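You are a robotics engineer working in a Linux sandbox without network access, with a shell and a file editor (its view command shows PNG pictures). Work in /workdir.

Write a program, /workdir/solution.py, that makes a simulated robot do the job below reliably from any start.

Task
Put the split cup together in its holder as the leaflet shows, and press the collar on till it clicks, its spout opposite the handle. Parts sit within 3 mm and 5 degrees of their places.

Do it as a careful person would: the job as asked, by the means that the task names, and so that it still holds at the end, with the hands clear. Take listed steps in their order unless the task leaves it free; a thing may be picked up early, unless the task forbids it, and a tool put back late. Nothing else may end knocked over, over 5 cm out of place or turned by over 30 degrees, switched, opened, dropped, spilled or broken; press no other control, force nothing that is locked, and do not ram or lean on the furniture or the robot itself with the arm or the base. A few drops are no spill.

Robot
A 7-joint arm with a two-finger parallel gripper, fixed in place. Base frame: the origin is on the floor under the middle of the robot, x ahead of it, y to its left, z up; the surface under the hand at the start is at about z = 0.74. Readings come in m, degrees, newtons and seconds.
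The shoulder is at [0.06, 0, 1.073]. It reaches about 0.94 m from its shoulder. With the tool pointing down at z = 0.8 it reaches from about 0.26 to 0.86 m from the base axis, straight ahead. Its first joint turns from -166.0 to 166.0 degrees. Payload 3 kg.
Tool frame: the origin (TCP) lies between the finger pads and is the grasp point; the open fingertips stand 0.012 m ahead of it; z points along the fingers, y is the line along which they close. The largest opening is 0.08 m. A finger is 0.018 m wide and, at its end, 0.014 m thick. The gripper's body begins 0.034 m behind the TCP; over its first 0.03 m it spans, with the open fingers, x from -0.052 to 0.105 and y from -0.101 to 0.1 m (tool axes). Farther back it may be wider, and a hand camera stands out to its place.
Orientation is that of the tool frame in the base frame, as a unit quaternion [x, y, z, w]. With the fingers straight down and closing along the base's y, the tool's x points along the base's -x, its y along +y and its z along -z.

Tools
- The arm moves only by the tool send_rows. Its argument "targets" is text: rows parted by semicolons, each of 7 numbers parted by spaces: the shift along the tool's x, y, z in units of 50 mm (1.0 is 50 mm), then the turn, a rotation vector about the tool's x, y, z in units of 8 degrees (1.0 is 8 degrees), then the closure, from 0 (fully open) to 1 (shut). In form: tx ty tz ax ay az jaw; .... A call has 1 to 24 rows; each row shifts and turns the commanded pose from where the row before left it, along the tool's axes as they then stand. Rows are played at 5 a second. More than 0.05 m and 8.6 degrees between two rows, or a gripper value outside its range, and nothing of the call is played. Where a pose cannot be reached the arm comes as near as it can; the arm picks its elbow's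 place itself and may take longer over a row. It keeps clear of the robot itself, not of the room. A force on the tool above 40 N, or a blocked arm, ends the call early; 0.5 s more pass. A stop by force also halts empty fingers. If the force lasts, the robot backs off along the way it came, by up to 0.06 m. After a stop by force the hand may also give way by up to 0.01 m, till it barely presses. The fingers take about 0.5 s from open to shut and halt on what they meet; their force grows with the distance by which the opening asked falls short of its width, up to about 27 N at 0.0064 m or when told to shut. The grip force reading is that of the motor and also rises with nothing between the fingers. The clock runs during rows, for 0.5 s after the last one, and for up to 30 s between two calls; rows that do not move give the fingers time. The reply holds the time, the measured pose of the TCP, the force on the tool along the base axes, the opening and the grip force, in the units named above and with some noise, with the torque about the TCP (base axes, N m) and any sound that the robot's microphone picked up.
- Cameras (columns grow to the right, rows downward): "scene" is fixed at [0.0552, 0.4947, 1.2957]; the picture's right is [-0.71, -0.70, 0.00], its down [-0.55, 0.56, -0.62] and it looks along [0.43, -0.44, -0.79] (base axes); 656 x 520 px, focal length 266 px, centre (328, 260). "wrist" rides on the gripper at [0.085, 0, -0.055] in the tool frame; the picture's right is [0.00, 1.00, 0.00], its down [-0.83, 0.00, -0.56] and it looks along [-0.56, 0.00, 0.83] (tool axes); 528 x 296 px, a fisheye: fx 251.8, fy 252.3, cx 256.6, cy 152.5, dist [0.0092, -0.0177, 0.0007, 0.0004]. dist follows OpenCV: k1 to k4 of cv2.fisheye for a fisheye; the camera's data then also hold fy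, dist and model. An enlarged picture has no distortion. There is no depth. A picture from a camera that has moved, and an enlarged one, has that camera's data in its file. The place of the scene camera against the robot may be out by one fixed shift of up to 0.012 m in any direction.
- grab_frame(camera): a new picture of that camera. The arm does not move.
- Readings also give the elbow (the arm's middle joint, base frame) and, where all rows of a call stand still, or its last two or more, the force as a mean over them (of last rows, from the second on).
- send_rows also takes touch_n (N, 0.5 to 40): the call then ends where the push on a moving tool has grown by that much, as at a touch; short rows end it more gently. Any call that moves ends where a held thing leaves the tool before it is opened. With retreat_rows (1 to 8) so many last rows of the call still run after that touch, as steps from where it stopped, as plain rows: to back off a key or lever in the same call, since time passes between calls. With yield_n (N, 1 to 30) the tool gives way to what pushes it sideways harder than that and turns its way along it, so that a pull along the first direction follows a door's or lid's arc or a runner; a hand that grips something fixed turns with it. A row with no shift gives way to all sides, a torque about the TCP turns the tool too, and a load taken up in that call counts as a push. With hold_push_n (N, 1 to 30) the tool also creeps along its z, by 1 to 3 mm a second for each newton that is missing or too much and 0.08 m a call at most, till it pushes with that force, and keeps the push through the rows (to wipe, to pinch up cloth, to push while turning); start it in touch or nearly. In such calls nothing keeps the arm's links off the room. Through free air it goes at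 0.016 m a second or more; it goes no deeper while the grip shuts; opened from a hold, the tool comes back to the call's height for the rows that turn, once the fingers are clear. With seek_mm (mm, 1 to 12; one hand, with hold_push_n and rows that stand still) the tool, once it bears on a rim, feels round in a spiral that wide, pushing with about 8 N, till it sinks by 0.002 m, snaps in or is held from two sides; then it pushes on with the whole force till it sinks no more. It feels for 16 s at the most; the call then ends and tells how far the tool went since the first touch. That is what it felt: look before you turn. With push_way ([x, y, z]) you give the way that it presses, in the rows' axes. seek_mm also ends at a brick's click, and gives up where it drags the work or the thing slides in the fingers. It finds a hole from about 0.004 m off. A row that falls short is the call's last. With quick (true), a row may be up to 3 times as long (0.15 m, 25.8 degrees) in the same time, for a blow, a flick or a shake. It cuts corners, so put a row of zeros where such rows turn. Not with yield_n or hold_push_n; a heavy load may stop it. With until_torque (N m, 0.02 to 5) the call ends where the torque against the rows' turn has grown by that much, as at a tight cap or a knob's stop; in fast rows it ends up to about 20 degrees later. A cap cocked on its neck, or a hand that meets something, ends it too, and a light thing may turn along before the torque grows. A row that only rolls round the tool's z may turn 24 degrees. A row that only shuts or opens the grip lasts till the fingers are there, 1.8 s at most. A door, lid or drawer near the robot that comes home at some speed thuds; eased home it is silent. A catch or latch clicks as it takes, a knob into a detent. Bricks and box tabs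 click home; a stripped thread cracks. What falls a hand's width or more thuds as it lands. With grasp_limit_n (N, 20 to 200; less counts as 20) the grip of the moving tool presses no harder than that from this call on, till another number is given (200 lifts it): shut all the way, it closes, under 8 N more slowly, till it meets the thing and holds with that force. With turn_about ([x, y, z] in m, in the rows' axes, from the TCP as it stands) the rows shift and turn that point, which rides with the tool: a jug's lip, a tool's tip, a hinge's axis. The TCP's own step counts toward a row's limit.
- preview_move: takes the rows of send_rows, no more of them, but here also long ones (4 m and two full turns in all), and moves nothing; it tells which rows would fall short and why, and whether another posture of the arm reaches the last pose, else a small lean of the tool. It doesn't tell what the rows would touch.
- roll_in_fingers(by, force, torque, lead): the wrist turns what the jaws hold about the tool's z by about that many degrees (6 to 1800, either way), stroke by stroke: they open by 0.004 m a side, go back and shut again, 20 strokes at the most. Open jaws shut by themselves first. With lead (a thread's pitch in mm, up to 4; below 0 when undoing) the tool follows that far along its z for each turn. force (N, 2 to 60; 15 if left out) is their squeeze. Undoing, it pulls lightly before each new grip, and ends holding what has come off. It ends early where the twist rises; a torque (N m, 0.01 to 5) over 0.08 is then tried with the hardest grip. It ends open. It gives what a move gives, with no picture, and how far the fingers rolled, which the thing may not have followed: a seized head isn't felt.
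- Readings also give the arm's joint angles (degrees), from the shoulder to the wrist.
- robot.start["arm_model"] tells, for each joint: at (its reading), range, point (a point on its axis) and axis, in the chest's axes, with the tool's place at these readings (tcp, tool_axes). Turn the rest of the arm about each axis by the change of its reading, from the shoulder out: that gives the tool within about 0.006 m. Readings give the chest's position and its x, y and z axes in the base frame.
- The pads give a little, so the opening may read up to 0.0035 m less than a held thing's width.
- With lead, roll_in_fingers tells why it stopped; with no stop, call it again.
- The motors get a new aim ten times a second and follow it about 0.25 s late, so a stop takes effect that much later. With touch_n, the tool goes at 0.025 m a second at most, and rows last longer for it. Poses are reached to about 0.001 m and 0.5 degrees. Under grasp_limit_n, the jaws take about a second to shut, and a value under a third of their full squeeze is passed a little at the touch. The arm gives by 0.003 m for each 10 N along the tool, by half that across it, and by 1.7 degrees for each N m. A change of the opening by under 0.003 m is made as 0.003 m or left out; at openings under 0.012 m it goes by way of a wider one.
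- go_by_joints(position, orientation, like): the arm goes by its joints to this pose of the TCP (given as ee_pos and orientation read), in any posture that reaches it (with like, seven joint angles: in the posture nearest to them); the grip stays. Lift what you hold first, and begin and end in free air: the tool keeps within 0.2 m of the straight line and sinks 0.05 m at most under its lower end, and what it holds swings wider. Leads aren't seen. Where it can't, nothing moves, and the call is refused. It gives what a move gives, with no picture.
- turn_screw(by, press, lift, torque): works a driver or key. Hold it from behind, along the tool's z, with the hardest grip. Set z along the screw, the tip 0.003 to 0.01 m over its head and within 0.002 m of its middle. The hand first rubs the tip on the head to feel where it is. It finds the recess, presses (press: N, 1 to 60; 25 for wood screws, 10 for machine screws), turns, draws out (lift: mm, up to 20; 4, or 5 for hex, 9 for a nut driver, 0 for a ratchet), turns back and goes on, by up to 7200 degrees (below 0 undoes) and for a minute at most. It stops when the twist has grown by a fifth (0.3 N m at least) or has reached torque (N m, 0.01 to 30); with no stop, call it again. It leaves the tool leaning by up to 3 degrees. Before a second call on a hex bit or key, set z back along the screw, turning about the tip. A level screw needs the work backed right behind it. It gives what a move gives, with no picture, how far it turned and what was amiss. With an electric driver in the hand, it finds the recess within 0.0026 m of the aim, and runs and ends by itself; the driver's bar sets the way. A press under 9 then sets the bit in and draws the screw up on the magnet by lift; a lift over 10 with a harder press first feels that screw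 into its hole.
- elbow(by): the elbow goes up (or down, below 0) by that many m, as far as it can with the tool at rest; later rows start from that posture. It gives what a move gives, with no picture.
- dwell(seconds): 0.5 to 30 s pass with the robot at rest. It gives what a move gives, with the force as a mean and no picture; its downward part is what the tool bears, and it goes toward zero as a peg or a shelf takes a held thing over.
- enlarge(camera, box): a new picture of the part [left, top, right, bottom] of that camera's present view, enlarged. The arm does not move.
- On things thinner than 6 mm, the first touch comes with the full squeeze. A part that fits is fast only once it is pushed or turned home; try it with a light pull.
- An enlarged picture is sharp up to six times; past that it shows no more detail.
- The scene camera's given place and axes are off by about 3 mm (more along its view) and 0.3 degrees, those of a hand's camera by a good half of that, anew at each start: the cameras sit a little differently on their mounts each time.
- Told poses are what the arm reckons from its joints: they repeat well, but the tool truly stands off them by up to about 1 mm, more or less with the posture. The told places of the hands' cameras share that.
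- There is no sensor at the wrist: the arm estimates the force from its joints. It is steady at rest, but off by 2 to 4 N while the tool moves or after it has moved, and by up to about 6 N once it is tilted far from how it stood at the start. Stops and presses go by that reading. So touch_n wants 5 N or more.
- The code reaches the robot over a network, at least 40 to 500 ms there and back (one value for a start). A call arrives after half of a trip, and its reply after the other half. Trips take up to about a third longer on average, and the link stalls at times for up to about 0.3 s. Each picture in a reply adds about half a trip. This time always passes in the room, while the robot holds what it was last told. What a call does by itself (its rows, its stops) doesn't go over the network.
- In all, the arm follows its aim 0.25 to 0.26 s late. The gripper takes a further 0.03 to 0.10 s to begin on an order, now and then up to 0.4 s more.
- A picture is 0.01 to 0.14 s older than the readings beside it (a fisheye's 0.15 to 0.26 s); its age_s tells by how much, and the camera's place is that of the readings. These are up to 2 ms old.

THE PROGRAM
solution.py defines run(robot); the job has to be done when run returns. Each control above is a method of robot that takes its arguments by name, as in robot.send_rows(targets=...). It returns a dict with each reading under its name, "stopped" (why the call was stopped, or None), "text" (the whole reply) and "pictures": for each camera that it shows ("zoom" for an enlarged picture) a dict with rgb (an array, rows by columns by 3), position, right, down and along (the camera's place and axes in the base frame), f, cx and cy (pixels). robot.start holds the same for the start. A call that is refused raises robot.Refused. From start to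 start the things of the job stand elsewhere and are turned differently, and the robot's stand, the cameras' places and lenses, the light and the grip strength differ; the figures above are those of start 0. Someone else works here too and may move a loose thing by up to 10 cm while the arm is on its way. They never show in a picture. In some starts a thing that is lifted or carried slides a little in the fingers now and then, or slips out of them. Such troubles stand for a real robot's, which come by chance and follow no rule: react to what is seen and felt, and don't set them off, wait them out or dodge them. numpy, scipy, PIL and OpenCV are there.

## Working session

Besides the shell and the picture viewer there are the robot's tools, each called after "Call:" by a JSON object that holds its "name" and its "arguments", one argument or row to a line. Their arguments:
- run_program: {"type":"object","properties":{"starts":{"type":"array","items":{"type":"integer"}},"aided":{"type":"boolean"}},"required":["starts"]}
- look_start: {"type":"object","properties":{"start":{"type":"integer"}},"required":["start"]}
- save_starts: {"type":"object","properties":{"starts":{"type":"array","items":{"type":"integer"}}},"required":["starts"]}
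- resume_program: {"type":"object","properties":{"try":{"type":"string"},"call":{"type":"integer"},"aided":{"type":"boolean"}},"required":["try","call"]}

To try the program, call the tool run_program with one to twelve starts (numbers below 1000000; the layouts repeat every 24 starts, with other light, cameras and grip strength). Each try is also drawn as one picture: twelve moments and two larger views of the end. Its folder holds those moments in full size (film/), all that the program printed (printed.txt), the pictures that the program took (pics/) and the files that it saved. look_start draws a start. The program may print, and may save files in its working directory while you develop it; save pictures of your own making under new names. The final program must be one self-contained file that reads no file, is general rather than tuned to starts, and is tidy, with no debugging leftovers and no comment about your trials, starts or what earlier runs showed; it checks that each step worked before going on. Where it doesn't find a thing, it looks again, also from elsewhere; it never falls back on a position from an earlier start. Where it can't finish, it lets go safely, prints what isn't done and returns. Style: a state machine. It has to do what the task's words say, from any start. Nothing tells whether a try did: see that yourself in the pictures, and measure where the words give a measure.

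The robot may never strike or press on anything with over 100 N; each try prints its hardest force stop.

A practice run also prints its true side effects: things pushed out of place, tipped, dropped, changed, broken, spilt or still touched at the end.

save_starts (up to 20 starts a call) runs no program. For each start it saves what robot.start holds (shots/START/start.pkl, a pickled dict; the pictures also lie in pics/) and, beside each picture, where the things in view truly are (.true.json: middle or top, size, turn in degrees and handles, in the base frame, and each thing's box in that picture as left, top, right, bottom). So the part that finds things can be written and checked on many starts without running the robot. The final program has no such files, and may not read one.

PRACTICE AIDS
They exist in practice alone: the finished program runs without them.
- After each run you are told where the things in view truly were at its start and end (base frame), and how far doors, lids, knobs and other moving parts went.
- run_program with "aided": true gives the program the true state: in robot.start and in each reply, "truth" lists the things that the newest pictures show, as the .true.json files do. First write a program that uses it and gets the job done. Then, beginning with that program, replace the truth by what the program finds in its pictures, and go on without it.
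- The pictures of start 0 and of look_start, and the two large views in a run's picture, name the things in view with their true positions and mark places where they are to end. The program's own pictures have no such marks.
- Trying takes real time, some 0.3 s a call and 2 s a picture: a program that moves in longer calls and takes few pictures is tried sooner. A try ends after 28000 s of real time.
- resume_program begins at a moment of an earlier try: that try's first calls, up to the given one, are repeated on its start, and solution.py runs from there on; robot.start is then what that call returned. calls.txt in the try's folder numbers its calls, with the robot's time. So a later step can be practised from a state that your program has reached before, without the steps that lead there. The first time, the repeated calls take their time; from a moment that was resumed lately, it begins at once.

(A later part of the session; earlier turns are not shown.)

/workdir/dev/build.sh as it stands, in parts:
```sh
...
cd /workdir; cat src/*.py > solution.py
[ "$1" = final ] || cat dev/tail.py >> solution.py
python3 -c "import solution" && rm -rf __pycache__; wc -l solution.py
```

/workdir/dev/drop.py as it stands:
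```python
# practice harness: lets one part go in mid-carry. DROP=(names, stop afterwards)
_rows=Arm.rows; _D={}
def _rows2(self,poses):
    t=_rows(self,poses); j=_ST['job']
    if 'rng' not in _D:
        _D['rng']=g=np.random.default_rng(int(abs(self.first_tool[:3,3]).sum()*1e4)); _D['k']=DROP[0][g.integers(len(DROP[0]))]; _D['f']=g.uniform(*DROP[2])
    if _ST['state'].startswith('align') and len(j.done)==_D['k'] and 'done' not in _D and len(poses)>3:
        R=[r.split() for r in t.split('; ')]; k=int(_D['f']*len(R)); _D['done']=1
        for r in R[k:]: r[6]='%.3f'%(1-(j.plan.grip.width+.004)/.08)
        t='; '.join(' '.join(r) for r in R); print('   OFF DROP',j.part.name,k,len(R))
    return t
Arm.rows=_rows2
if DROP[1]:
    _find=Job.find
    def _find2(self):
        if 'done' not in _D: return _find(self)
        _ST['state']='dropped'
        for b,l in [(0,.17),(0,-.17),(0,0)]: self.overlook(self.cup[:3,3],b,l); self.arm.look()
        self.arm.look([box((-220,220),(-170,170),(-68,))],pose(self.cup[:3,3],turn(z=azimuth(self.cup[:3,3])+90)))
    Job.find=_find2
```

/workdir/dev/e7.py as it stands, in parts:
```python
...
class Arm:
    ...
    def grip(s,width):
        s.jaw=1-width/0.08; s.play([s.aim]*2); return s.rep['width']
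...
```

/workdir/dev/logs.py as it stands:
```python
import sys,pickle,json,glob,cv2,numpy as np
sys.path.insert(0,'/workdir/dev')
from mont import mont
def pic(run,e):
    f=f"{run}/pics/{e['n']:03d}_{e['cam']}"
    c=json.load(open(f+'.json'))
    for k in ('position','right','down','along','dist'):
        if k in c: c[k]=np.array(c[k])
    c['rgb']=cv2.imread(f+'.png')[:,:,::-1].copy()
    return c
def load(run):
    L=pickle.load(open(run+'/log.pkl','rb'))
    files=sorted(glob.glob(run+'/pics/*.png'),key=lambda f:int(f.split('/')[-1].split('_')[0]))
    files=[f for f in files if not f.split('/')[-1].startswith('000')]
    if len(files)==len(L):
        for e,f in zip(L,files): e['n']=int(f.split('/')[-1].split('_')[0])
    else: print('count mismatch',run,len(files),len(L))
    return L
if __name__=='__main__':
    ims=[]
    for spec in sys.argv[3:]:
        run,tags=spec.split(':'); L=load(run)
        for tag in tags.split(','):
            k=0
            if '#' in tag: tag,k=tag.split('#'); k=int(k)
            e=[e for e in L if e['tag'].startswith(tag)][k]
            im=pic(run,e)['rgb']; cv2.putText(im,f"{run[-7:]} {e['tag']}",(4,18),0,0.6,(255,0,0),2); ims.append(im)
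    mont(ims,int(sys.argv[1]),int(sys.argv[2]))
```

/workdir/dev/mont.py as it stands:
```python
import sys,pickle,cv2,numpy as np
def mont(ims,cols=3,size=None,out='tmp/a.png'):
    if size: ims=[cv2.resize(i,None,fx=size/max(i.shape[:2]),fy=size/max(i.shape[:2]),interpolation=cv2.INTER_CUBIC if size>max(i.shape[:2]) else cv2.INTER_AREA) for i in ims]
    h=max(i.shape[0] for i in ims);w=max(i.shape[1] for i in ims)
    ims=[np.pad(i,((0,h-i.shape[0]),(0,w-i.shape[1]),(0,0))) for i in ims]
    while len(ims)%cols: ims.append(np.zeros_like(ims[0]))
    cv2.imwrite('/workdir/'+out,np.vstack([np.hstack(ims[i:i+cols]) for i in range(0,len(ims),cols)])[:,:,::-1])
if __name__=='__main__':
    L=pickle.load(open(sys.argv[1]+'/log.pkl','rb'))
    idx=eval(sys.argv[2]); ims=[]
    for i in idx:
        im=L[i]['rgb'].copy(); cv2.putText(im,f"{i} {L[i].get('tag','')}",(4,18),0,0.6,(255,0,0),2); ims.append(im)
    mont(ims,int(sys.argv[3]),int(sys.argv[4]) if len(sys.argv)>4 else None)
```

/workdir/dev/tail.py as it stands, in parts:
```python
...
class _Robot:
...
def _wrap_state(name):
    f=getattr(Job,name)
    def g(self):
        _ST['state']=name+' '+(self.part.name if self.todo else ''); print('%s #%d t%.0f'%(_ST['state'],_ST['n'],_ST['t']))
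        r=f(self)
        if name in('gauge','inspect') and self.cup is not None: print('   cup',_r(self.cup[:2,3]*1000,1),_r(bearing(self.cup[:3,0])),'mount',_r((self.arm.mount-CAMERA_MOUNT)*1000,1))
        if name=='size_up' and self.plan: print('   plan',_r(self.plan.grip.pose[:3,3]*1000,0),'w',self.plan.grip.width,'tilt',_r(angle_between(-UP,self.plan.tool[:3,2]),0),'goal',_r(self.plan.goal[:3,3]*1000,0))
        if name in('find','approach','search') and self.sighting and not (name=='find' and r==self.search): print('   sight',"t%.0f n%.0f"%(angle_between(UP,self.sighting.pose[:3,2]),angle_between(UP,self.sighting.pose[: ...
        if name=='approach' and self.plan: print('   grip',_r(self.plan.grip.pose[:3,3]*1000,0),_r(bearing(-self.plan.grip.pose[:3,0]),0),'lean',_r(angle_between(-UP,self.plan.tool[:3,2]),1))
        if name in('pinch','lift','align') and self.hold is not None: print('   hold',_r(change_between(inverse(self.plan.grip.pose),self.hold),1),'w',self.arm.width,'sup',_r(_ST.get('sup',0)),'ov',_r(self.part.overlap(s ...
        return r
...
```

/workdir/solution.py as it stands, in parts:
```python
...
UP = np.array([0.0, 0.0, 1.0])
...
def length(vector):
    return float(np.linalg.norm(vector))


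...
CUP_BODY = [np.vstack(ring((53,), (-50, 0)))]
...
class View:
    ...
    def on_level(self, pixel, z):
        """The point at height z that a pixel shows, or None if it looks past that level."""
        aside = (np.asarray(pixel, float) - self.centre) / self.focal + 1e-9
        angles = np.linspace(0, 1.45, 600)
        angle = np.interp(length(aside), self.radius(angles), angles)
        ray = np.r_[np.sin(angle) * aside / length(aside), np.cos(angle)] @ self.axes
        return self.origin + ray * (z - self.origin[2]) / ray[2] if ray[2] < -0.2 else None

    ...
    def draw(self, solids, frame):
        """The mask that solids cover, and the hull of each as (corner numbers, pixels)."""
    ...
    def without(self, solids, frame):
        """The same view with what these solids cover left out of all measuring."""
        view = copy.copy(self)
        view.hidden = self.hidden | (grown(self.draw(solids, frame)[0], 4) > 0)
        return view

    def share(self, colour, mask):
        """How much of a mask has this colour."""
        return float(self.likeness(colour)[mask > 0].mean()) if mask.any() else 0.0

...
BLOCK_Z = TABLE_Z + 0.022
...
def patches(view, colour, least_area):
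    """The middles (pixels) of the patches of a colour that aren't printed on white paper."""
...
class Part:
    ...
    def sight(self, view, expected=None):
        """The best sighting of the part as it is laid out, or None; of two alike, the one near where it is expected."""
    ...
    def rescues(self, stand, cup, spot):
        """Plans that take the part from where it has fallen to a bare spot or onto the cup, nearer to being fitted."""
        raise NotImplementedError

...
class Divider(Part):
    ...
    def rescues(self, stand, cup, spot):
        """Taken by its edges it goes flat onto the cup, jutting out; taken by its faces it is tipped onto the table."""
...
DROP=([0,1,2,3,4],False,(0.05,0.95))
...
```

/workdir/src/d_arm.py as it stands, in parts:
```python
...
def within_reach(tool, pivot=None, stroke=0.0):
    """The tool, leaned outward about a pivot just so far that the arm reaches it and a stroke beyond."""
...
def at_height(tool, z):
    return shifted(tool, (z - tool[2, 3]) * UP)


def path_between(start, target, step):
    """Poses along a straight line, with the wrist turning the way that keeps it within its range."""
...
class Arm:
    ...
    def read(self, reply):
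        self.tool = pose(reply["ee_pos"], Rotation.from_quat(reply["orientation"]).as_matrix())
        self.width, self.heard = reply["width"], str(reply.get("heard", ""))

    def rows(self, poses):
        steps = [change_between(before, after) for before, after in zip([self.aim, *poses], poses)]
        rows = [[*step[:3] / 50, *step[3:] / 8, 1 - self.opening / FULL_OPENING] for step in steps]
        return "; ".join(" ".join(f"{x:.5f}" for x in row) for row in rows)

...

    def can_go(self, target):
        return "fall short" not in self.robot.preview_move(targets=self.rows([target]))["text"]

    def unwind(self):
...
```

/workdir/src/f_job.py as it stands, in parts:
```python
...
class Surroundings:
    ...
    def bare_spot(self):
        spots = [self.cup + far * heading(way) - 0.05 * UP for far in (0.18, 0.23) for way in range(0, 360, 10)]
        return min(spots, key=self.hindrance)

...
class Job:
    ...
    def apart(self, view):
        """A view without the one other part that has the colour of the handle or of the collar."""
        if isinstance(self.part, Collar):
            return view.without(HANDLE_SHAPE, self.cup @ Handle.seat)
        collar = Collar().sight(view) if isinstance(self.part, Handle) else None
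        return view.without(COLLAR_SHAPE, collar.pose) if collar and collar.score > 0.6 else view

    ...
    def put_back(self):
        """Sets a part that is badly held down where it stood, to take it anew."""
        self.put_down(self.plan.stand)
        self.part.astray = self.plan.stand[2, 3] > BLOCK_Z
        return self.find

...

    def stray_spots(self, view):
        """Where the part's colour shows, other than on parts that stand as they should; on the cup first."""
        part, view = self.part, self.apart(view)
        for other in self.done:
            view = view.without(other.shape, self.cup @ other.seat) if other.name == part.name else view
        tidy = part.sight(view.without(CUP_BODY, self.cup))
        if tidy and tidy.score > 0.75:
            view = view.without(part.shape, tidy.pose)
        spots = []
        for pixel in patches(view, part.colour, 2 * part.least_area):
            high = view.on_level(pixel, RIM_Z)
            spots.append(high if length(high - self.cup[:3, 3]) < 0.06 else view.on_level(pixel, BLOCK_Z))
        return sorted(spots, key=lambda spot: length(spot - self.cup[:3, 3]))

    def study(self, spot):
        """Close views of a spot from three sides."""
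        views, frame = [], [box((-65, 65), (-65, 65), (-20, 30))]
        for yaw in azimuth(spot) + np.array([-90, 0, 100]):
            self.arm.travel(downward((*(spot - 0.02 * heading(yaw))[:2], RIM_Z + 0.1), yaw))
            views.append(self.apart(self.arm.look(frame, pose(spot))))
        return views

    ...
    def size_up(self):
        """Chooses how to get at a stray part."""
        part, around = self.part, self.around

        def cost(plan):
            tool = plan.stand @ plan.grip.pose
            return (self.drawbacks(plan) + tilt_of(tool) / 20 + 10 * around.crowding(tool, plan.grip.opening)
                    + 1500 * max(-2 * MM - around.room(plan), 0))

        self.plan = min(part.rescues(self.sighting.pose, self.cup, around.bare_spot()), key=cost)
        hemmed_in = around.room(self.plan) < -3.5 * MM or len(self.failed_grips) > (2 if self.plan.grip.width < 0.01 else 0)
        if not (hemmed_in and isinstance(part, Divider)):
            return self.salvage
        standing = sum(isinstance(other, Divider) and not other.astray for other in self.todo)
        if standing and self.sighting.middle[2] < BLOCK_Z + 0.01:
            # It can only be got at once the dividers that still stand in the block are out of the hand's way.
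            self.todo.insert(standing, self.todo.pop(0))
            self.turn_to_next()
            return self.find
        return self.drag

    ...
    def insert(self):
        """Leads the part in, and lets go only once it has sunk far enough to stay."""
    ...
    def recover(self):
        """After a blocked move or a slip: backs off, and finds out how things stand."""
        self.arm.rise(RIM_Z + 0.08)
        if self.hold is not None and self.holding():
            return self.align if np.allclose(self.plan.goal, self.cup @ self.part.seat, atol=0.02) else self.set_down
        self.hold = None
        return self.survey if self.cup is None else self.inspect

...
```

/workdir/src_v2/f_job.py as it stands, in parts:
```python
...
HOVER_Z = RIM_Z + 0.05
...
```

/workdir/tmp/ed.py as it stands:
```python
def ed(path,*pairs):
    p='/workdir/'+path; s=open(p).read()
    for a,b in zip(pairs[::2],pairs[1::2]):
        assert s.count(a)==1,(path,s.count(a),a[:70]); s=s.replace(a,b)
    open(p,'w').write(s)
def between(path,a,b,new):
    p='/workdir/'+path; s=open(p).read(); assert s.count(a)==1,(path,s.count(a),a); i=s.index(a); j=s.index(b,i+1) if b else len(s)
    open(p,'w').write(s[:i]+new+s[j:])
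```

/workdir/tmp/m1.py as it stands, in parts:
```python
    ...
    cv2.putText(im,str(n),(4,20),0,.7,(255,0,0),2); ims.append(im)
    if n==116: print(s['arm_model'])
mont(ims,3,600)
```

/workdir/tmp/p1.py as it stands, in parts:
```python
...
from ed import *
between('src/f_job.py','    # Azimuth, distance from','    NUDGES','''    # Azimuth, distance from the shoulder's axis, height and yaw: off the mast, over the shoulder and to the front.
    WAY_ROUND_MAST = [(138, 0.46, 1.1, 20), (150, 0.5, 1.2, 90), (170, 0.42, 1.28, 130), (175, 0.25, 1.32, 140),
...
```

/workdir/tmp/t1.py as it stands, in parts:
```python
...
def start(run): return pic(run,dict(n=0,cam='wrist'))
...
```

Call:
{"name": "run_program", "arguments": {
  "starts": [0,1,3,4,5,6,7,8,9,10]
}}

```text
start 0: the program ran to its end; ended at 464 s after 274 calls; force stops 0; side effects: none; picture: runs/044_start0/film.png
truly, at the start (base frame, m): short divider middle [0.355, 0.499, 0.775], turned -53.0 degrees; medium divider middle [0.279, 0.44, 0.775], turned -53.0 degrees; long divider middle [0.381, 0.518, 0.775], turned -53.0 degrees; medium divider middle [0.33, 0.479, 0.775], turned -53.0 degrees; short divider middle [0.304, 0.46, 0.775], turned -53.0 degrees; slide-in handle middle [0.503, 0.245, 0.756], turned -30.0 degrees; spout collar middle [0.593, 0.287, 0.752], turned -47.0 degrees; split cup body middle [0.457, 0.373, 0.777], turned -45.0 degrees; slotted block middle [0.33, 0.479, 0.751], turned -53.0 degrees; split cup leaflet middle [0.648, 0.547, 0.873], turned -39.0 degrees; drip tray middle [0.182, 0.67, 0.747], turned -45.0 degrees; pouring strainer middle [0.058, 0.546, 0.757], turned -45.0 degrees
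truly, at the end (base frame, m): short divider middle [0.431, 0.352, 0.779], turned -45.0 degrees; medium divider middle [0.466, 0.389, 0.779], turned -45.0 degrees; long divider middle [0.454, 0.377, 0.779], turned 135.0 degrees; medium divider middle [0.443, 0.364, 0.779], turned -44.0 degrees; short divider middle [0.477, 0.401, 0.779], turned -45.0 degrees; slide-in handle middle [0.509, 0.323, 0.782], turned -45.0 degrees; spout collar middle [0.451, 0.379, 0.812], turned -45.0 degrees; split cup body middle [0.457, 0.374, 0.777], turned -45.0 degrees; slotted block middle [0.33, 0.479, 0.751], turned -53.0 degrees; split cup leaflet middle [0.648, 0.547, 0.873], turned -39.0 degrees
Done: the dividers and the handle are in their seats, and the collar has clicked. END t464 calls 274

start 1: the program ran to its end; ended at 433 s after 249 calls; force stops 0; side effects: none; picture: runs/044_start1/film.png
truly, at the start (base frame, m): short divider middle [0.018, 0.774, 0.775], turned -9.0 degrees; medium divider middle [0.003, 0.679, 0.775], turned -9.0 degrees; long divider middle [0.023, 0.805, 0.775], turned -9.0 degrees; medium divider middle [0.013, 0.742, 0.775], turned -9.0 degrees; short divider middle [0.008, 0.711, 0.775], turned -9.0 degrees; slide-in handle middle [0.329, 0.603, 0.756], turned 172.0 degrees; spout collar middle [0.383, 0.771, 0.752], turned -176.0 degrees; pouring strainer middle [-0.195, 0.627, 0.757], turned 0.0 degrees
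truly, at the end (base frame, m): short divider middle [0.206, 0.821, 0.779], turned 0.0 degrees; medium divider middle [0.205, 0.804, 0.779], turned -180.0 degrees; long divider middle [0.205, 0.788, 0.779], turned 0.0 degrees; medium divider middle [0.206, 0.77, 0.779], turned 0.0 degrees; short divider middle [0.205, 0.754, 0.779], turned 0.0 degrees; slide-in handle middle [0.362, 0.69, 0.748], turned 170.0 degrees; spout collar middle [0.384, 0.772, 0.752], turned -175.0 degrees; split cup body middle [0.209, 0.788, 0.777], turned 0.0 degrees; split cup leaflet middle [0.215, 1.03, 0.873], turned 15.0 degrees; slotted block middle [0.015, 0.752, 0.751], turned -8.0 degrees
Not done: handle, collar END t433 calls 249

start 3: the program ran to its end; ended at 806 s after 398 calls; force stops 0; side effects: none; picture: runs/044_start3/film.png
truly, at the start (base frame, m): short divider middle [0.44, 0.585, 0.775], turned -22.0 degrees; medium divider middle [0.403, 0.497, 0.775], turned -22.0 degrees; long divider middle [0.452, 0.615, 0.775], turned -22.0 degrees; medium divider middle [0.428, 0.556, 0.775], turned -22.0 degrees; short divider middle [0.415, 0.526, 0.775], turned -22.0 degrees; slide-in handle middle [0.516, 0.192, 0.756], turned -122.0 degrees; spout collar middle [0.707, 0.307, 0.752], turned -117.0 degrees
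truly, at the end (base frame, m): short divider middle [0.584, 0.435, 0.779], turned 135.0 degrees; medium divider middle [0.572, 0.424, 0.779], turned 136.0 degrees; long divider middle [0.479, 0.639, 0.741], turned -23.0 degrees; medium divider middle [0.548, 0.4, 0.779], turned 136.0 degrees; short divider middle [0.537, 0.387, 0.779], turned 135.0 degrees; slide-in handle middle [0.516, 0.192, 0.756], turned -122.0 degrees; spout collar middle [0.707, 0.307, 0.752], turned -117.0 degrees; slotted block middle [0.424, 0.541, 0.751], turned -23.0 degrees; split cup leaflet middle [0.72, 0.605, 0.873], turned -43.0 degrees; split cup body middle [0.564, 0.408, 0.777], turned -45.0 degrees; drip tray middle [0.277, 0.713, 0.747], turned -41.0 degrees; canvas leaflet middle [0.407, 0.959, 0.873], turned -45.0 degrees
Not done: long divider, handle, collar END t806 calls 398

start 4: the program ran to its end; ended at 488 s after 281 calls; force stops 0; side effects: none; picture: runs/044_start4/film.png
truly, at the start (base frame, m): short divider middle [0.024, 0.758, 0.775], turned 1.0 degrees; medium divider middle [0.026, 0.662, 0.775], turned 1.0 degrees; long divider middle [0.024, 0.79, 0.775], turned 1.0 degrees; medium divider middle [0.025, 0.726, 0.775], turned 1.0 degrees; short divider middle [0.025, 0.694, 0.775], turned 1.0 degrees; slide-in handle middle [0.106, 0.517, 0.756], turned -70.0 degrees; spout collar middle [0.226, 0.536, 0.752], turned -2.0 degrees; pouring strainer middle [-0.195, 0.527, 0.757], turned 0.0 degrees; slotted block middle [0.025, 0.726, 0.751], turned 1.0 degrees; drip tray middle [-0.195, 0.702, 0.747], turned 0.0 degrees; split cup body middle [0.209, 0.687, 0.777], turned 0.0 degrees
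truly, at the end (base frame, m): short divider middle [0.204, 0.721, 0.779], turned -179.0 degrees; medium divider middle [0.203, 0.705, 0.779], turned -179.0 degrees; long divider middle [0.204, 0.687, 0.779], turned -180.0 degrees; medium divider middle [0.205, 0.67, 0.779], turned -179.0 degrees; short divider middle [0.205, 0.653, 0.779], turned -179.0 degrees; slide-in handle middle [0.281, 0.689, 0.782], turned 1.0 degrees; spout collar middle [0.201, 0.687, 0.812], turned 1.0 degrees; split cup body middle [0.209, 0.687, 0.777], turned 1.0 degrees; slotted block middle [0.025, 0.726, 0.751], turned 1.0 degrees; split cup leaflet middle [0.189, 0.961, 0.873], turned 8.0 degrees
Done: the dividers and the handle are in their seats, and the collar has clicked. END t488 calls 281

start 5: the program ran to its end; ended at 442 s after 273 calls; force stops 0; side effects: none; picture: runs/044_start5/film.png
truly, at the start (base frame, m): short divider middle [0.003, 0.524, 0.775], turned 0.0 degrees; medium divider middle [0.003, 0.428, 0.775], turned 0.0 degrees; long divider middle [0.004, 0.556, 0.775], turned 0.0 degrees; medium divider middle [0.003, 0.492, 0.775], turned 0.0 degrees; short divider middle [0.003, 0.46, 0.775], turned 0.0 degrees; slide-in handle middle [0.198, 0.479, 0.756], turned 177.0 degrees; spout collar middle [0.36, 0.595, 0.752], turned 44.0 degrees; split cup body middle [0.159, 0.587, 0.777], turned 0.0 degrees
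truly, at the end (base frame, m): short divider middle [0.156, 0.553, 0.779], turned 180.0 degrees; medium divider middle [0.156, 0.605, 0.779], turned -1.0 degrees; long divider middle [0.156, 0.587, 0.779], turned 179.0 degrees; medium divider middle [0.156, 0.57, 0.779], turned 180.0 degrees; short divider middle [0.156, 0.621, 0.779], turned -1.0 degrees; slide-in handle middle [0.232, 0.587, 0.782], turned 0.0 degrees; spout collar middle [0.151, 0.587, 0.812], turned -1.0 degrees; split cup body middle [0.16, 0.587, 0.777], turned 0.0 degrees; slotted block middle [0.003, 0.491, 0.751], turned 0.0 degrees; split cup leaflet middle [0.158, 0.872, 0.873], turned -9.0 degrees
Done: the dividers and the handle are in their seats, and the collar has clicked. END t442 calls 273

start 6: the program ran to its end; ended at 508 s after 295 calls; force stops 0; side effects: none; picture: runs/044_start6/film.png
truly, at the start (base frame, m): short divider middle [0.499, 0.544, 0.775], turned -38.0 degrees; medium divider middle [0.44, 0.469, 0.775], turned -38.0 degrees; long divider middle [0.519, 0.569, 0.775], turned -38.0 degrees; medium divider middle [0.479, 0.519, 0.775], turned -38.0 degrees; short divider middle [0.459, 0.494, 0.775], turned -38.0 degrees; slide-in handle middle [0.738, 0.199, 0.756], turned -117.0 degrees; spout collar middle [0.801, 0.318, 0.752], turned -158.0 degrees
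truly, at the end (base frame, m): short divider middle [0.642, 0.423, 0.779], turned 135.0 degrees; medium divider middle [0.678, 0.46, 0.779], turned 135.0 degrees; long divider middle [0.666, 0.447, 0.779], turned 135.0 degrees; medium divider middle [0.654, 0.435, 0.779], turned 135.0 degrees; short divider middle [0.69, 0.471, 0.779], turned 135.0 degrees; slide-in handle middle [0.721, 0.393, 0.782], turned -45.0 degrees; spout collar middle [0.663, 0.45, 0.812], turned -45.0 degrees; split cup body middle [0.669, 0.444, 0.777], turned -45.0 degrees; slotted block middle [0.48, 0.52, 0.751], turned -38.0 degrees; split cup leaflet middle [0.867, 0.635, 0.873], turned -45.0 degrees
Done: the dividers and the handle are in their seats, and the collar has clicked. END t508 calls 295

start 7: the program ran to its end; ended at 965 s after 527 calls; force stops 0; side effects: none; picture: runs/044_start7/film.png
truly, at the start (base frame, m): short divider middle [0.466, 0.462, 0.775], turned -80.0 degrees; medium divider middle [0.372, 0.445, 0.775], turned -80.0 degrees; long divider middle [0.498, 0.468, 0.775], turned -80.0 degrees; medium divider middle [0.435, 0.457, 0.775], turned -80.0 degrees; short divider middle [0.403, 0.451, 0.775], turned -80.0 degrees; slide-in handle middle [0.419, 0.151, 0.756], turned -106.0 degrees; spout collar middle [0.586, 0.122, 0.752], turned 61.0 degrees; split cup body middle [0.528, 0.302, 0.777], turned -45.0 degrees
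truly, at the end (base frame, m): short divider middle [0.526, 0.259, 0.809], turned -180.0 degrees; medium divider middle [0.538, 0.317, 0.779], turned -45.0 degrees; long divider middle [0.525, 0.305, 0.779], turned -45.0 degrees; medium divider middle [0.513, 0.294, 0.779], turned -45.0 degrees; short divider middle [0.549, 0.33, 0.779], turned -45.0 degrees; slide-in handle middle [0.419, 0.151, 0.756], turned -106.0 degrees; spout collar middle [0.586, 0.122, 0.752], turned 61.0 degrees; split cup body middle [0.528, 0.303, 0.777], turned -45.0 degrees; slotted block middle [0.434, 0.462, 0.751], turned -78.0 degrees; split cup leaflet middle [0.713, 0.512, 0.873], turned -54.0 degrees
Not done: short divider, handle, collar END t965 calls 527

start 8: the program ran to its end; ended at 378 s after 255 calls; force stops 0; side effects: none; picture: runs/044_start8/film.png
truly, at the start (base frame, m): short divider middle [-0.009, 0.803, 0.775], turned -4.0 degrees; medium divider middle [-0.017, 0.707, 0.775], turned -4.0 degrees; long divider middle [-0.007, 0.835, 0.775], turned -4.0 degrees; medium divider middle [-0.012, 0.771, 0.775], turned -4.0 degrees; short divider middle [-0.014, 0.739, 0.775], turned -4.0 degrees; slide-in handle middle [0.35, 0.597, 0.756], turned -129.0 degrees; spout collar middle [0.34, 0.723, 0.752], turned -3.0 degrees
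truly, at the end (base frame, m): short divider middle [0.155, 0.772, 0.779], turned -1.0 degrees; medium divider middle [0.156, 0.754, 0.779], turned 0.0 degrees; long divider middle [0.156, 0.737, 0.779], turned 0.0 degrees; medium divider middle [0.156, 0.721, 0.779], turned 0.0 degrees; short divider middle [0.156, 0.704, 0.779], turned 0.0 degrees; slide-in handle middle [0.232, 0.738, 0.782], turned 0.0 degrees; spout collar middle [0.151, 0.738, 0.812], turned -1.0 degrees; split cup body middle [0.159, 0.738, 0.777], turned 0.0 degrees; slotted block middle [-0.01, 0.784, 0.751], turned -5.0 degrees; split cup leaflet middle [0.13, 1.007, 0.873], turned 1.0 degrees
Done: the dividers and the handle are in their seats, and the collar has clicked. END t378 calls 255

start 9: the program ran to its end; ended at 504 s after 286 calls; force stops 0; side effects: none; picture: runs/044_start9/film.png
truly, at the start (base frame, m): short divider middle [0.549, 0.558, 0.775], turned -80.0 degrees; medium divider middle [0.454, 0.542, 0.775], turned -80.0 degrees; long divider middle [0.58, 0.564, 0.775], turned -80.0 degrees; medium divider middle [0.517, 0.553, 0.775], turned -80.0 degrees; short divider middle [0.486, 0.547, 0.775], turned -80.0 degrees; slide-in handle middle [0.495, 0.366, 0.756], turned 91.0 degrees; spout collar middle [0.663, 0.202, 0.752], turned -26.0 degrees; pouring strainer middle [0.235, 0.581, 0.757], turned -45.0 degrees; slotted block middle [0.517, 0.553, 0.751], turned -80.0 degrees; drip tray middle [0.359, 0.705, 0.747], turned -45.0 degrees
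truly, at the end (base frame, m): short divider middle [0.608, 0.387, 0.779], turned -45.0 degrees; medium divider middle [0.62, 0.399, 0.779], turned -45.0 degrees; long divider middle [0.632, 0.411, 0.779], turned -45.0 degrees; medium divider middle [0.643, 0.424, 0.779], turned -45.0 degrees; short divider middle [0.656, 0.435, 0.779], turned -45.0 degrees; slide-in handle middle [0.686, 0.357, 0.782], turned -45.0 degrees; spout collar middle [0.629, 0.414, 0.812], turned -46.0 degrees; split cup body middle [0.634, 0.408, 0.777], turned -45.0 degrees; slotted block middle [0.516, 0.553, 0.751], turned -81.0 degrees; split cup leaflet middle [0.83, 0.575, 0.873], turned -35.0 degrees
Done: the dividers and the handle are in their seats, and the collar has clicked. END t504 calls 286

start 10: the program ran to its end; ended at 494 s after 320 calls; force stops 0; side effects: none; picture: runs/044_start10/film.png
truly, at the start (base frame, m): short divider middle [0.092, 0.677, 0.775], turned 3.0 degrees; medium divider middle [0.096, 0.581, 0.775], turned 3.0 degrees; long divider middle [0.09, 0.708, 0.775], turned 3.0 degrees; medium divider middle [0.093, 0.645, 0.775], turned 3.0 degrees; short divider middle [0.095, 0.613, 0.775], turned 3.0 degrees; slide-in handle middle [0.405, 0.606, 0.756], turned -99.0 degrees; spout collar middle [0.437, 0.707, 0.752], turned 180.0 degrees; slotted block middle [0.093, 0.645, 0.751], turned 3.0 degrees; pouring strainer middle [-0.145, 0.577, 0.757], turned 0.0 degrees; split cup body middle [0.259, 0.737, 0.777], turned 0.0 degrees
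truly, at the end (base frame, m): short divider middle [0.092, 0.677, 0.775], turned 3.0 degrees; medium divider middle [0.096, 0.581, 0.775], turned 3.0 degrees; long divider middle [0.253, 0.744, 0.783], turned 120.0 degrees; medium divider middle [0.093, 0.645, 0.775], turned 3.0 degrees; short divider middle [0.095, 0.613, 0.775], turned 3.0 degrees; slide-in handle middle [0.405, 0.606, 0.756], turned -99.0 degrees; spout collar middle [0.437, 0.707, 0.752], turned 180.0 degrees; slotted block middle [0.093, 0.645, 0.751], turned 3.0 degrees; split cup body middle [0.259, 0.737, 0.777], turned 0.0 degrees; pouring strainer middle [-0.145, 0.577, 0.757], turned 0.0 degrees
Not done: long divider, medium divider, medium divider, short divider, short divider, handle, collar END t494 calls 320
```

```bash
cd /workdir; python3 dev/sum.py 044 3; cat > dev/resc.sh <<'E'
#!/bin/sh
# dev/resc.sh RUN [lines]: the rescue part of a run, short
sed -n '/OFF DROP/,$p' /workdir/runs/$1/out.txt | grep -v "mouth\|^lift\|^pinch\|^grasp\|^insert\|cup \[\|^align\|hold \|^inspect\|   grip \|OFF \[" | awk '/^[a-z]/{printf "\n%s",$0;next}{sub(/^ +/," ");printf "%s",$0}' | sed 's/ divider//; s/\.0\b//g' | grep -v "^find [a-z]* #[0-9]* t[0-9]*$" | head -${2:-40}; echo
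E
chmod +x dev/resc.sh; for s in 1 10; do dev/resc.sh 044_start$s 60 | tail -26; done
```

```text
0 OK t464  lon:sG.faglAR.f?ZVS?ZVR.f?ZVSCUlAI. | lon/align#26 OFF DROP long divider 1 7 | lon/align#26 sup 0.00 | lon/salvage#60 touch [-1.0, -0.2, -4.4] [-1.1, 0.0, 0.5]
1 FAIL Not done: handle, collar t433  med:faglAR.f?ZVSCUlAI.faglAI. han:faglR.f?ZVSRSRSRSRSRSRSRSRSRSRSRSRSRSRSRSXB | lon/pinch#22 sup 0.49 | med/lift#47 slid -11.5 | med/align#50 OFF DROP medium divider 3 9
3 FAIL Not done: long divider, handle, collar t806  lon:sG.faglAR.f?Zf?ZD?ZVbf?ZD?ZVbf?ZD?ZVbf?ZD?ZVbf?fafafaf?ZD?ZVbf?ZD?ZVbf?ZD?ZVbf?ZDX | lon/align#26 OFF DROP long divider 2 24 | lon/align#26 sup 0.00 | med/lift#47 slid -15.4
4 OK t488  lon:sG.fagbfaglAR.f?ZVS?ZVSCUlAI. | lon/grasp#20 touch [0.1, 0.2, -14.2] [0.0, -0.4, -0.9] | lon/align#37 OFF DROP long divider 1 8 | lon/align#37 sup 0.00
5 OK t442  med:faglAR.f?ZVS?ZVSCUlAI.faglAI. han:faglAIAI. | med/align#52 OFF DROP medium divider 1 9 | med/align#52 sup 0.00 | med/salvage#85 touch [1.2, -0.8, -5.2] [0.9, -0.8, -0.2]
6 OK t508  lon:sG.faglAR.f?Zf?ZD?ZVbf?ZD?ZVSCUlAI. | lon/align#26 OFF DROP long divider 10 24 | lon/align#26 HEARD thud [0.2, 0.8, 0.0] | lon/align#26 sup 0.00
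7 FAIL Not done: short divider, handle, collar t965  sho:faglAI.faglAR.f?ZVSCR.f?ZVSCR.f?ZVSCR.f?ZVSCR.f?ZVSCR.f?ZVSCR.f?ZVSCR.f?ZVSCR.f?ZVSCR.f?ZVSCR.f?ZVSCR.f?ZVSCR.f?ZVSCR.f?ZVSCR.f?ZVSCR.X | lon/pinch#21 sup 0.51 | sho/align#120 OFF DROP short divider 2 8 | sho/align#120 sup 0.00
8 OK t378  lon:sG.fagbfaglAI. sho:faglAR.H.H.?ZVSCUlAI.faglAI. | lon/grasp#19 touch [-0.0, 0.9, -4.0] [0.1, -2.0, 1.0] | lon/align#36 slid -2.7 | sho/pinch#106 sup 0.52
9 OK t504  med:faglAR.f?Zfafafaf?Zf?ZVSCUlAI.f?faglAI. | med/align#49 OFF DROP medium divider 4 9 | med/align#49 sup 0.05 | med/salvage#139 touch [0.5, 0.2, -3.3] [-0.7, 2.6, 0.2]
10 FAIL Not done: long divider, medium divider, medium divider, short divider, short div t494  lon:sG.faglAR.f?f?f?f?f?f?f?f?f?f?f?f?f?f?f?X | lon/align#26 OFF DROP long divider 22 24 | lon/align#26 sup 0.07
set_down handle #212 t385
recover handle #214 t387
set_down handle #214 t387
recover handle #216 t389
set_down handle #217 t390
recover handle #219 t392
set_down handle #219 t392
recover handle #221 t394
set_down handle #222 t395
recover handle #224 t397
set_down handle #224 t397
recover handle #226 t398
set_down handle #227 t400
recover handle #229 t402
set_down handle #229 t402
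recover handle #231 t403
set_down handle #232 t404
recover handle #234 t406
set_down handle #234 t406
recover handle #236 t408
set_down handle #237 t409
recover handle #239 t411
set_down handle #239 t411
give_up handle #241 t413
put_back handle #241 t413Not done: handle, collarEND t433 calls 249

 OFF DROP long 22 24
recover long #29 t49
search long #32 t52 sight t0 n90 [90, 709, 775] 3 0.76
search long #52 t84
search long #72 t114
search long #92 t145
search long #112 t176
search long #132 t206
search long #152 t237
search long #172 t268
search long #192 t298
search long #212 t329
search long #232 t360
search long #252 t390
search long #272 t421
search long #292 t452
search long #312 t482
give_up long #320 t494Not done: long divider, medium divider, medium divider, short divider, short divider, handle, collarEND t494 calls 320
```

```bash
cd /workdir; dev/resc.sh 044_start3 200 | grep -v "medium\|short" | head -30;  dev/resc.sh 044_start7 200 | head -36
```

```text
 OFF DROP long 2 24
recover long #28 t44
search long #31 t46 sight t123 n33 [464, 641, 757] 154 0.88
size_up long #39 t61 plan [20, 10, 29] w 0.058 tilt 10 goal [560, 394, 810]
search long #137 t217 sight t124 n34 [465, 642, 759] 154 0.89
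size_up long #145 t232 plan [20, 10, 29] w 0.058 tilt 10 goal [561, 395, 810]
drag long #145 t232 touch [-0.3, 1.2, -20.7] [0, 1, 2]
search long #150 t254 sight t93 n177 [447, 664, 744] -23 0.81
size_up long #159 t270 plan [20, 10, 29] w 0.058 tilt 3 goal [561, 395, 810]
salvage long #159 t270 touch [-0.1, -0.2, -22.6] [0.4, 0.4, 2.3]
back_off long #163 t283
search long #166 t287 sight t90 n180 [447, 664, 743] -23 0.83
size_up long #175 t303 plan [20, 10, 29] w 0.058 tilt 0 goal [561, 395, 810]
drag long #175 t303 touch [-0.1, 1.1, -4.6] [0.4, -1.1, 1.4]
search long #180 t324 sight t90 n0 [477, 640, 743] 157 0.86
size_up long #189 t340 plan [20, 10, 29] w 0.058 tilt 0 goal [561, 395, 810]
salvage long #189 t340 touch [-1.4, 0.7, -25.8] [0.6, -0.6, 3.1]
back_off long #193 t353
search long #196 t356 sight t91 n1 [478, 640, 743] 157 0.86
size_up long #205 t372 plan [20, 10, 29] w 0.058 tilt 1 goal [561, 395, 810]
drag long #205 t372 touch [-0.5, -0.3, -4.5] [0.1, -0.1, 1.7]
search long #210 t393 sight t93 n177 [445, 662, 743] -23 0.9
size_up long #219 t409 plan [20, 10, 29] w 0.058 tilt 3 goal [561, 395, 810]
salvage long #219 t409 touch [0.2, 0.6, -24] [0.4, 0, 2.1]
back_off long #223 t422
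search long #226 t426 sight t92 n2 [445, 663, 742] 157 0.84
size_up long #235 t442 plan [20, 10, 29] w 0.058 tilt 2 goal [561, 395, 810]
drag long #235 t442 touch [0.6, 0.4, -4.5] [-0.5, 0.3, 2.3]
search long #240 t463 sight t91 n1 [481, 649, 743] 157 0.56
size_up long #249 t478 plan [20, 10, 29] w 0.058 tilt 1 goal [561, 395, 810]
 OFF DROP short 2 8
recover short #122 t188
search short #125 t191 sight t90 n160 [464, 380, 752] 130 0.82
size_up short #133 t207 plan [0, 10, 29] w 0.058 tilt 20 goal [525, 288, 810]
salvage short #133 t207
set_down short #138 t225 touch [-0, -0.1, -5.9] [1, -0.9, 0.1]
scoop short #145 t236
recover short #148 t240
search short #151 t245 sight t90 n180 [526, 260, 809] 180 0.94
size_up short #159 t261 plan [0, 10, 29] w 0.058 tilt 0 goal [525, 288, 810]
salvage short #159 t261 touch [0.2, 0.3, -3.9] [1.4, 0.4, -0.5]
set_down short #165 t278
scoop short #172 t288
recover short #175 t292
search short #178 t296 sight t90 n179 [526, 259, 810] -180 0.94
size_up short #186 t313 plan [0, 10, 29] w 0.058 tilt 1 goal [525, 288, 810]
salvage short #186 t313 touch [0.2, -0.7, -3.8] [1.2, -1.4, 0.9]
set_down short #192 t330
scoop short #199 t339
recover short #202 t344
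search short #205 t348 sight t90 n1 [525, 260, 810] -0 0.93
size_up short #213 t364 plan [0, 10, 29] w 0.058 tilt 1 goal [525, 288, 810]
salvage short #213 t364 touch [0.7, -0.5, -3.9] [0.9, -1.7, -0.5]
set_down short #219 t382
scoop short #226 t391
recover short #229 t395
search short #232 t399 sight t90 n0 [525, 259, 809] -0 0.93
size_up short #240 t416 plan [-20, 10, 29] w 0.058 tilt 0 goal [525, 288, 810]
salvage short #240 t416 touch [0.7, -0.8, -4.4] [0.7, -1.6, -0.1]
set_down short #246 t433
scoop short #253 t442
recover short #256 t446
search short #259 t451 sight t90 n1 [526, 259, 809] -1 0.95
size_up short #267 t467 plan [-20, 10, 29] w 0.058 tilt 1 goal [526, 288, 810]
salvage short #267 t467 touch [-0.1, -0.8, -4.2] [-0.3, -0.8, 0.5]
set_down short #273 t485
```

```bash
cd /workdir; sed -n '/^scoop/,+4p' runs/044_start7/out.txt | head -6; sed -n 145,150p runs/044_start7/calls.txt; sed -n '/^find handle/,$p' runs/044_start1/out.txt | head -36; python3 dev/logs.py 3 560 "runs/044_start1:search handle#0,search handle#1,search handle#2" "runs/044_start10:inspect#-1,search#0" "runs/044_start3:search long#0,search long#8,search long#12,search long#16"
```

```text
scoop short divider #145 t236
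   OFF [0.5, -13.0, 4.9, -9.7, -0.4, 0.5] [-142.5, -13.9, 164.2, 135.7, 60.1, 35.0, -208.9]
recover short divider #148 t240
inspect short divider #149 t242
   cup [525.4, 305.1] -45.13 mount [1.6, 0.9, 1.4]
scoop short divider #172 t288
145 236.4 s send_rows
146 237.5 s send_rows
147 239.3 s send_rows
148 240.4 s send_rows
149 241.5 s send_rows
150 244.6 s send_rows
find handle #171 t295
   sight t0 n90 [330.0, 604.0, 756.0] 173.0 0.88
approach handle #173 t300
   sight t0 n90 [330.0, 603.0, 756.0] 172.0 0.96
   grip [1.0, 0.0, 20.0] 180.0 lean 0.0
grasp handle #175 t304
pinch handle #177 t312
   hold [0.9, -0.0, 0.3, -0.0, 0.2, 0.0] w 0.0133 sup 0.75 ov 24.3
lift handle #179 t313
   STOP stopped in row 4: the held thing left the tool; the commanded pose is now the measured one [0.328, 0.6028, 0.8621] [-0.5, -0.5, -2.2]
recover handle #181 t316
inspect handle #182 t318
   cup [206.2, 787.7] 0.12 mount [-2.7, 2.1, 2.9]
find handle #185 t325
search handle #185 t325
   sight t90 n179 [363.0, 690.0, 748.0] 170.0 0.96
size_up handle #193 t344
   plan [0.0, -7.0, 28.0] w 0.0455 tilt 22.0 goal [295.0, 629.0, 742.0]
salvage handle #193 t344
   touch [-0.7, -0.6, -4.6] [-0.1, 0.2, 0.9]
set_down handle #199 t367
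   OFF [4.7, 2.7, 5.9, -0.1, -4.0, 16.9] [94.2, 43.6, -25.8, 122.6, 0.1, -32.8, -140.3]
recover handle #203 t376
set_down handle #204 t377
   OFF [7.9, 1.0, 0.9, 0.0, -2.7, 9.3] [98.4, 41.3, -30.2, 124.6, -1.2, -32.6, -145.5]
recover handle #206 t379
set_down handle #207 t380
   OFF [10.8, 0.2, -2.4, 0.0, -2.4, 7.5] [99.4, 41.3, -31.3, 124.9, -1.2, -32.8, -146.7]
recover handle #209 t382
set_down handle #209 t382
   OFF [9.0, 0.2, -0.9, -0.5, -2.5, 6.6] [100.1, 41.9, -31.6, 124.7, -0.1, -32.6, -147.7]
recover handle #211 t384
set_down handle #212 t385
   OFF [11.9, -0.6, -2.9, -0.2, -2.0, 5.2] [100.6, 41.8, -32.3, 124.9, -0.6, -32.9, -148.5]
recover handle #214 t387
set_down handle #214 t387
```

View /workdir/tmp/a.png

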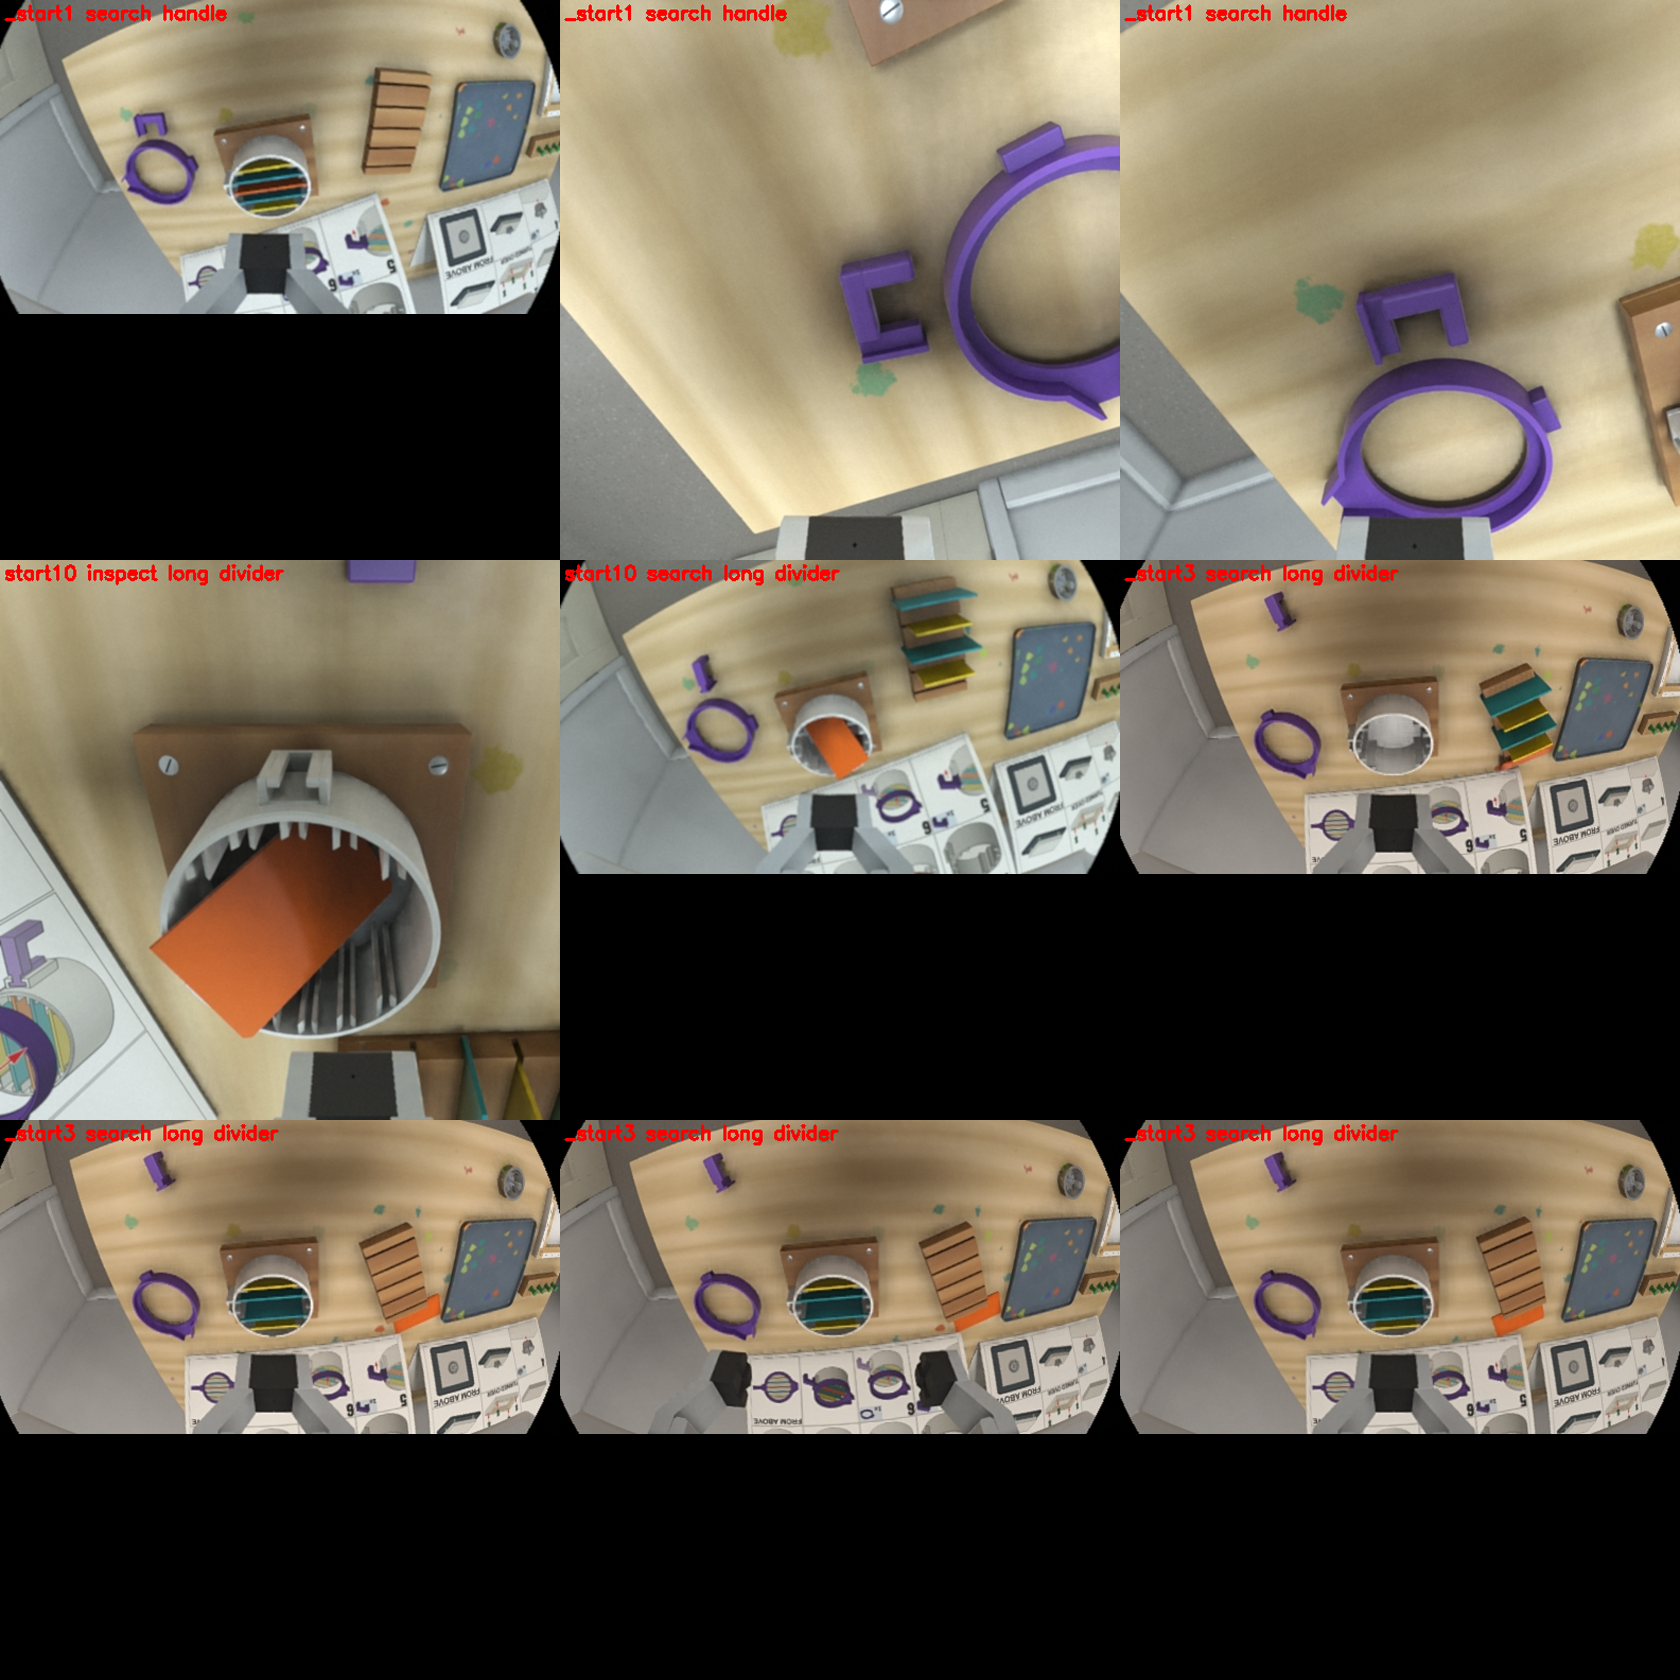

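```bash
cd /workdir; python3 - <<'E'
import sys,pickle; sys.path.insert(0,'tmp')
from ed import *
r=pickle.load(open('shots/200/start.pkl','rb')) if __import__('os').path.exists('shots/200/start.pkl') else None
print([(j['range']) for j in r['arm_model']['joints']] if 'joints' in r['arm_model'] else r['arm_model'])
ed('src/d_arm.py','''    def can_go(self, target):
        return "fall short" not in self.robot.preview_move(targets=self.rows([target]))["text"]
''','''    def can_go(self, *targets):
        """Whether the arm would reach these poses, one after the other."""
        return "fall short" not in self.robot.preview_move(targets=self.rows(targets))["text"]
''',
'''        self.width, self.heard = reply["width"], str(reply.get("heard", ""))
''','''        self.width, self.joints, self.heard = reply["width"], reply["joint angles"], str(reply.get("heard", ""))
''')
between('src/f_job.py','    def stray_spots','    def study','''    def stray_spots(self, view):
        """Where the part's colour shows, other than on parts that stand as they should; in the cup first."""
        part, view, middle = self.part, self.apart(view), self.cup[:3, 3]
        for other in self.done:
            view = view.without(other.shape, self.cup @ other.seat) if other.name == part.name else view
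        in_cup = view.share(part.colour, view.draw(CUP_BODY, self.cup)[0] * ~view.hidden) > 0.03
        view = view.without(CUP_BODY, self.cup)
        tidy = part.sight(view)
        if tidy and tidy.score > 0.75:
            view = view.without(part.shape, tidy.pose)
        spots = [view.on_level(pixel, BLOCK_Z) for pixel in patches(view, part.colour, 2 * part.least_area)]
        return [middle - 0.01 * UP] * in_cup + sorted(spots, key=lambda spot: length(spot - middle))

''')
ed('src/f_job.py','''        self.part.astray = self.plan.stand[2, 3] > BLOCK_Z
''','',
'''        self.plan = min(part.rescues(self.sighting.pose, self.cup, around.bare_spot()), key=cost)
''','''        def reachable(plan):
            take, put = plan.tool, within_reach(plan.goal @ plan.grip.pose)
            way = [self.arm.aim, take, at_height(take, HOVER_Z), at_height(put, HOVER_Z), put]
            return self.arm.can_go(*(step for ends in zip(way, way[1:]) for step in path_between(*ends, 1)[::-10][::-1]))

        plans = sorted(part.rescues(self.sighting.pose, self.cup, around.bare_spot()), key=cost)
        self.plan = next(filter(reachable, plans[:20]), plans[0])
''',
'''            return self.align if np.allclose(self.plan.goal, self.cup @ self.part.seat, atol=0.02) else self.set_down
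''','''            if np.allclose(self.plan.goal, self.cup @ self.part.seat, atol=0.02):
                return self.align
            self.failed_grips.append(self.plan.tool)
            return self.put_back
''')
ed('dev/tail.py',"print('%s #%d t%.0f'%(_ST['state'],_ST['n'],_ST['t']))","q=self.arm.joints; print('%s #%d t%.0f'%(_ST['state'],_ST['n'],_ST['t']),*(['Q',q] if abs(q[2])>45 else []))",
"    def g(self):\n        _ST['state']=name","    def g(self):\n        _ST['state']=name")
E
dev/build.sh && (echo "DROP=([0,1,2,3,4],False,(0.05,0.95))"; cat dev/drop.py) >> solution.py
```

```text
{'at': [30.22, -20.35, 65.02, 121.59, 19.66, 68.57, 86.3], 'range': [[-164.0, 164.0], [-99.0, 99.0], [-164.0, 164.0], [6.0, 174.0], [-164.0, 164.0], [-33.0, 179.0], [-209.0, 119.0]], 'point': [[0.06, 0.0, 0.0], [0.06, 0.0, 0.0], [-0.035, -0.0553, 0.2963], [-0.0444, 0.0257, 0.3084], [-0.0474, 0.4125, 0.2401], [-0.0474, 0.4125, 0.2401], [-0.0415, 0.5002, 0.133]], 'axis': [[0.0, 0.0, 1.0], [-0.5034, 0.8641, 0.0], [-0.3005, -0.1751, 0.9376], [-0.9469, -0.0629, -0.3153], [0.0601, 0.9287, -0.366], [-0.998, 0.0637, -0.0023], [0.0023, -0.0008, -1.0]], 'slides': [False, False, False, False, False, False, False], 'tcp': [-0.0413, 0.5001, 0.033], 'tool_axes': [[-1.0, -0.0008, -0.0023], [-0.0008, 1.0, -0.0008], [0.0023, -0.0008, -1.0]]}
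1579 solution.py
```

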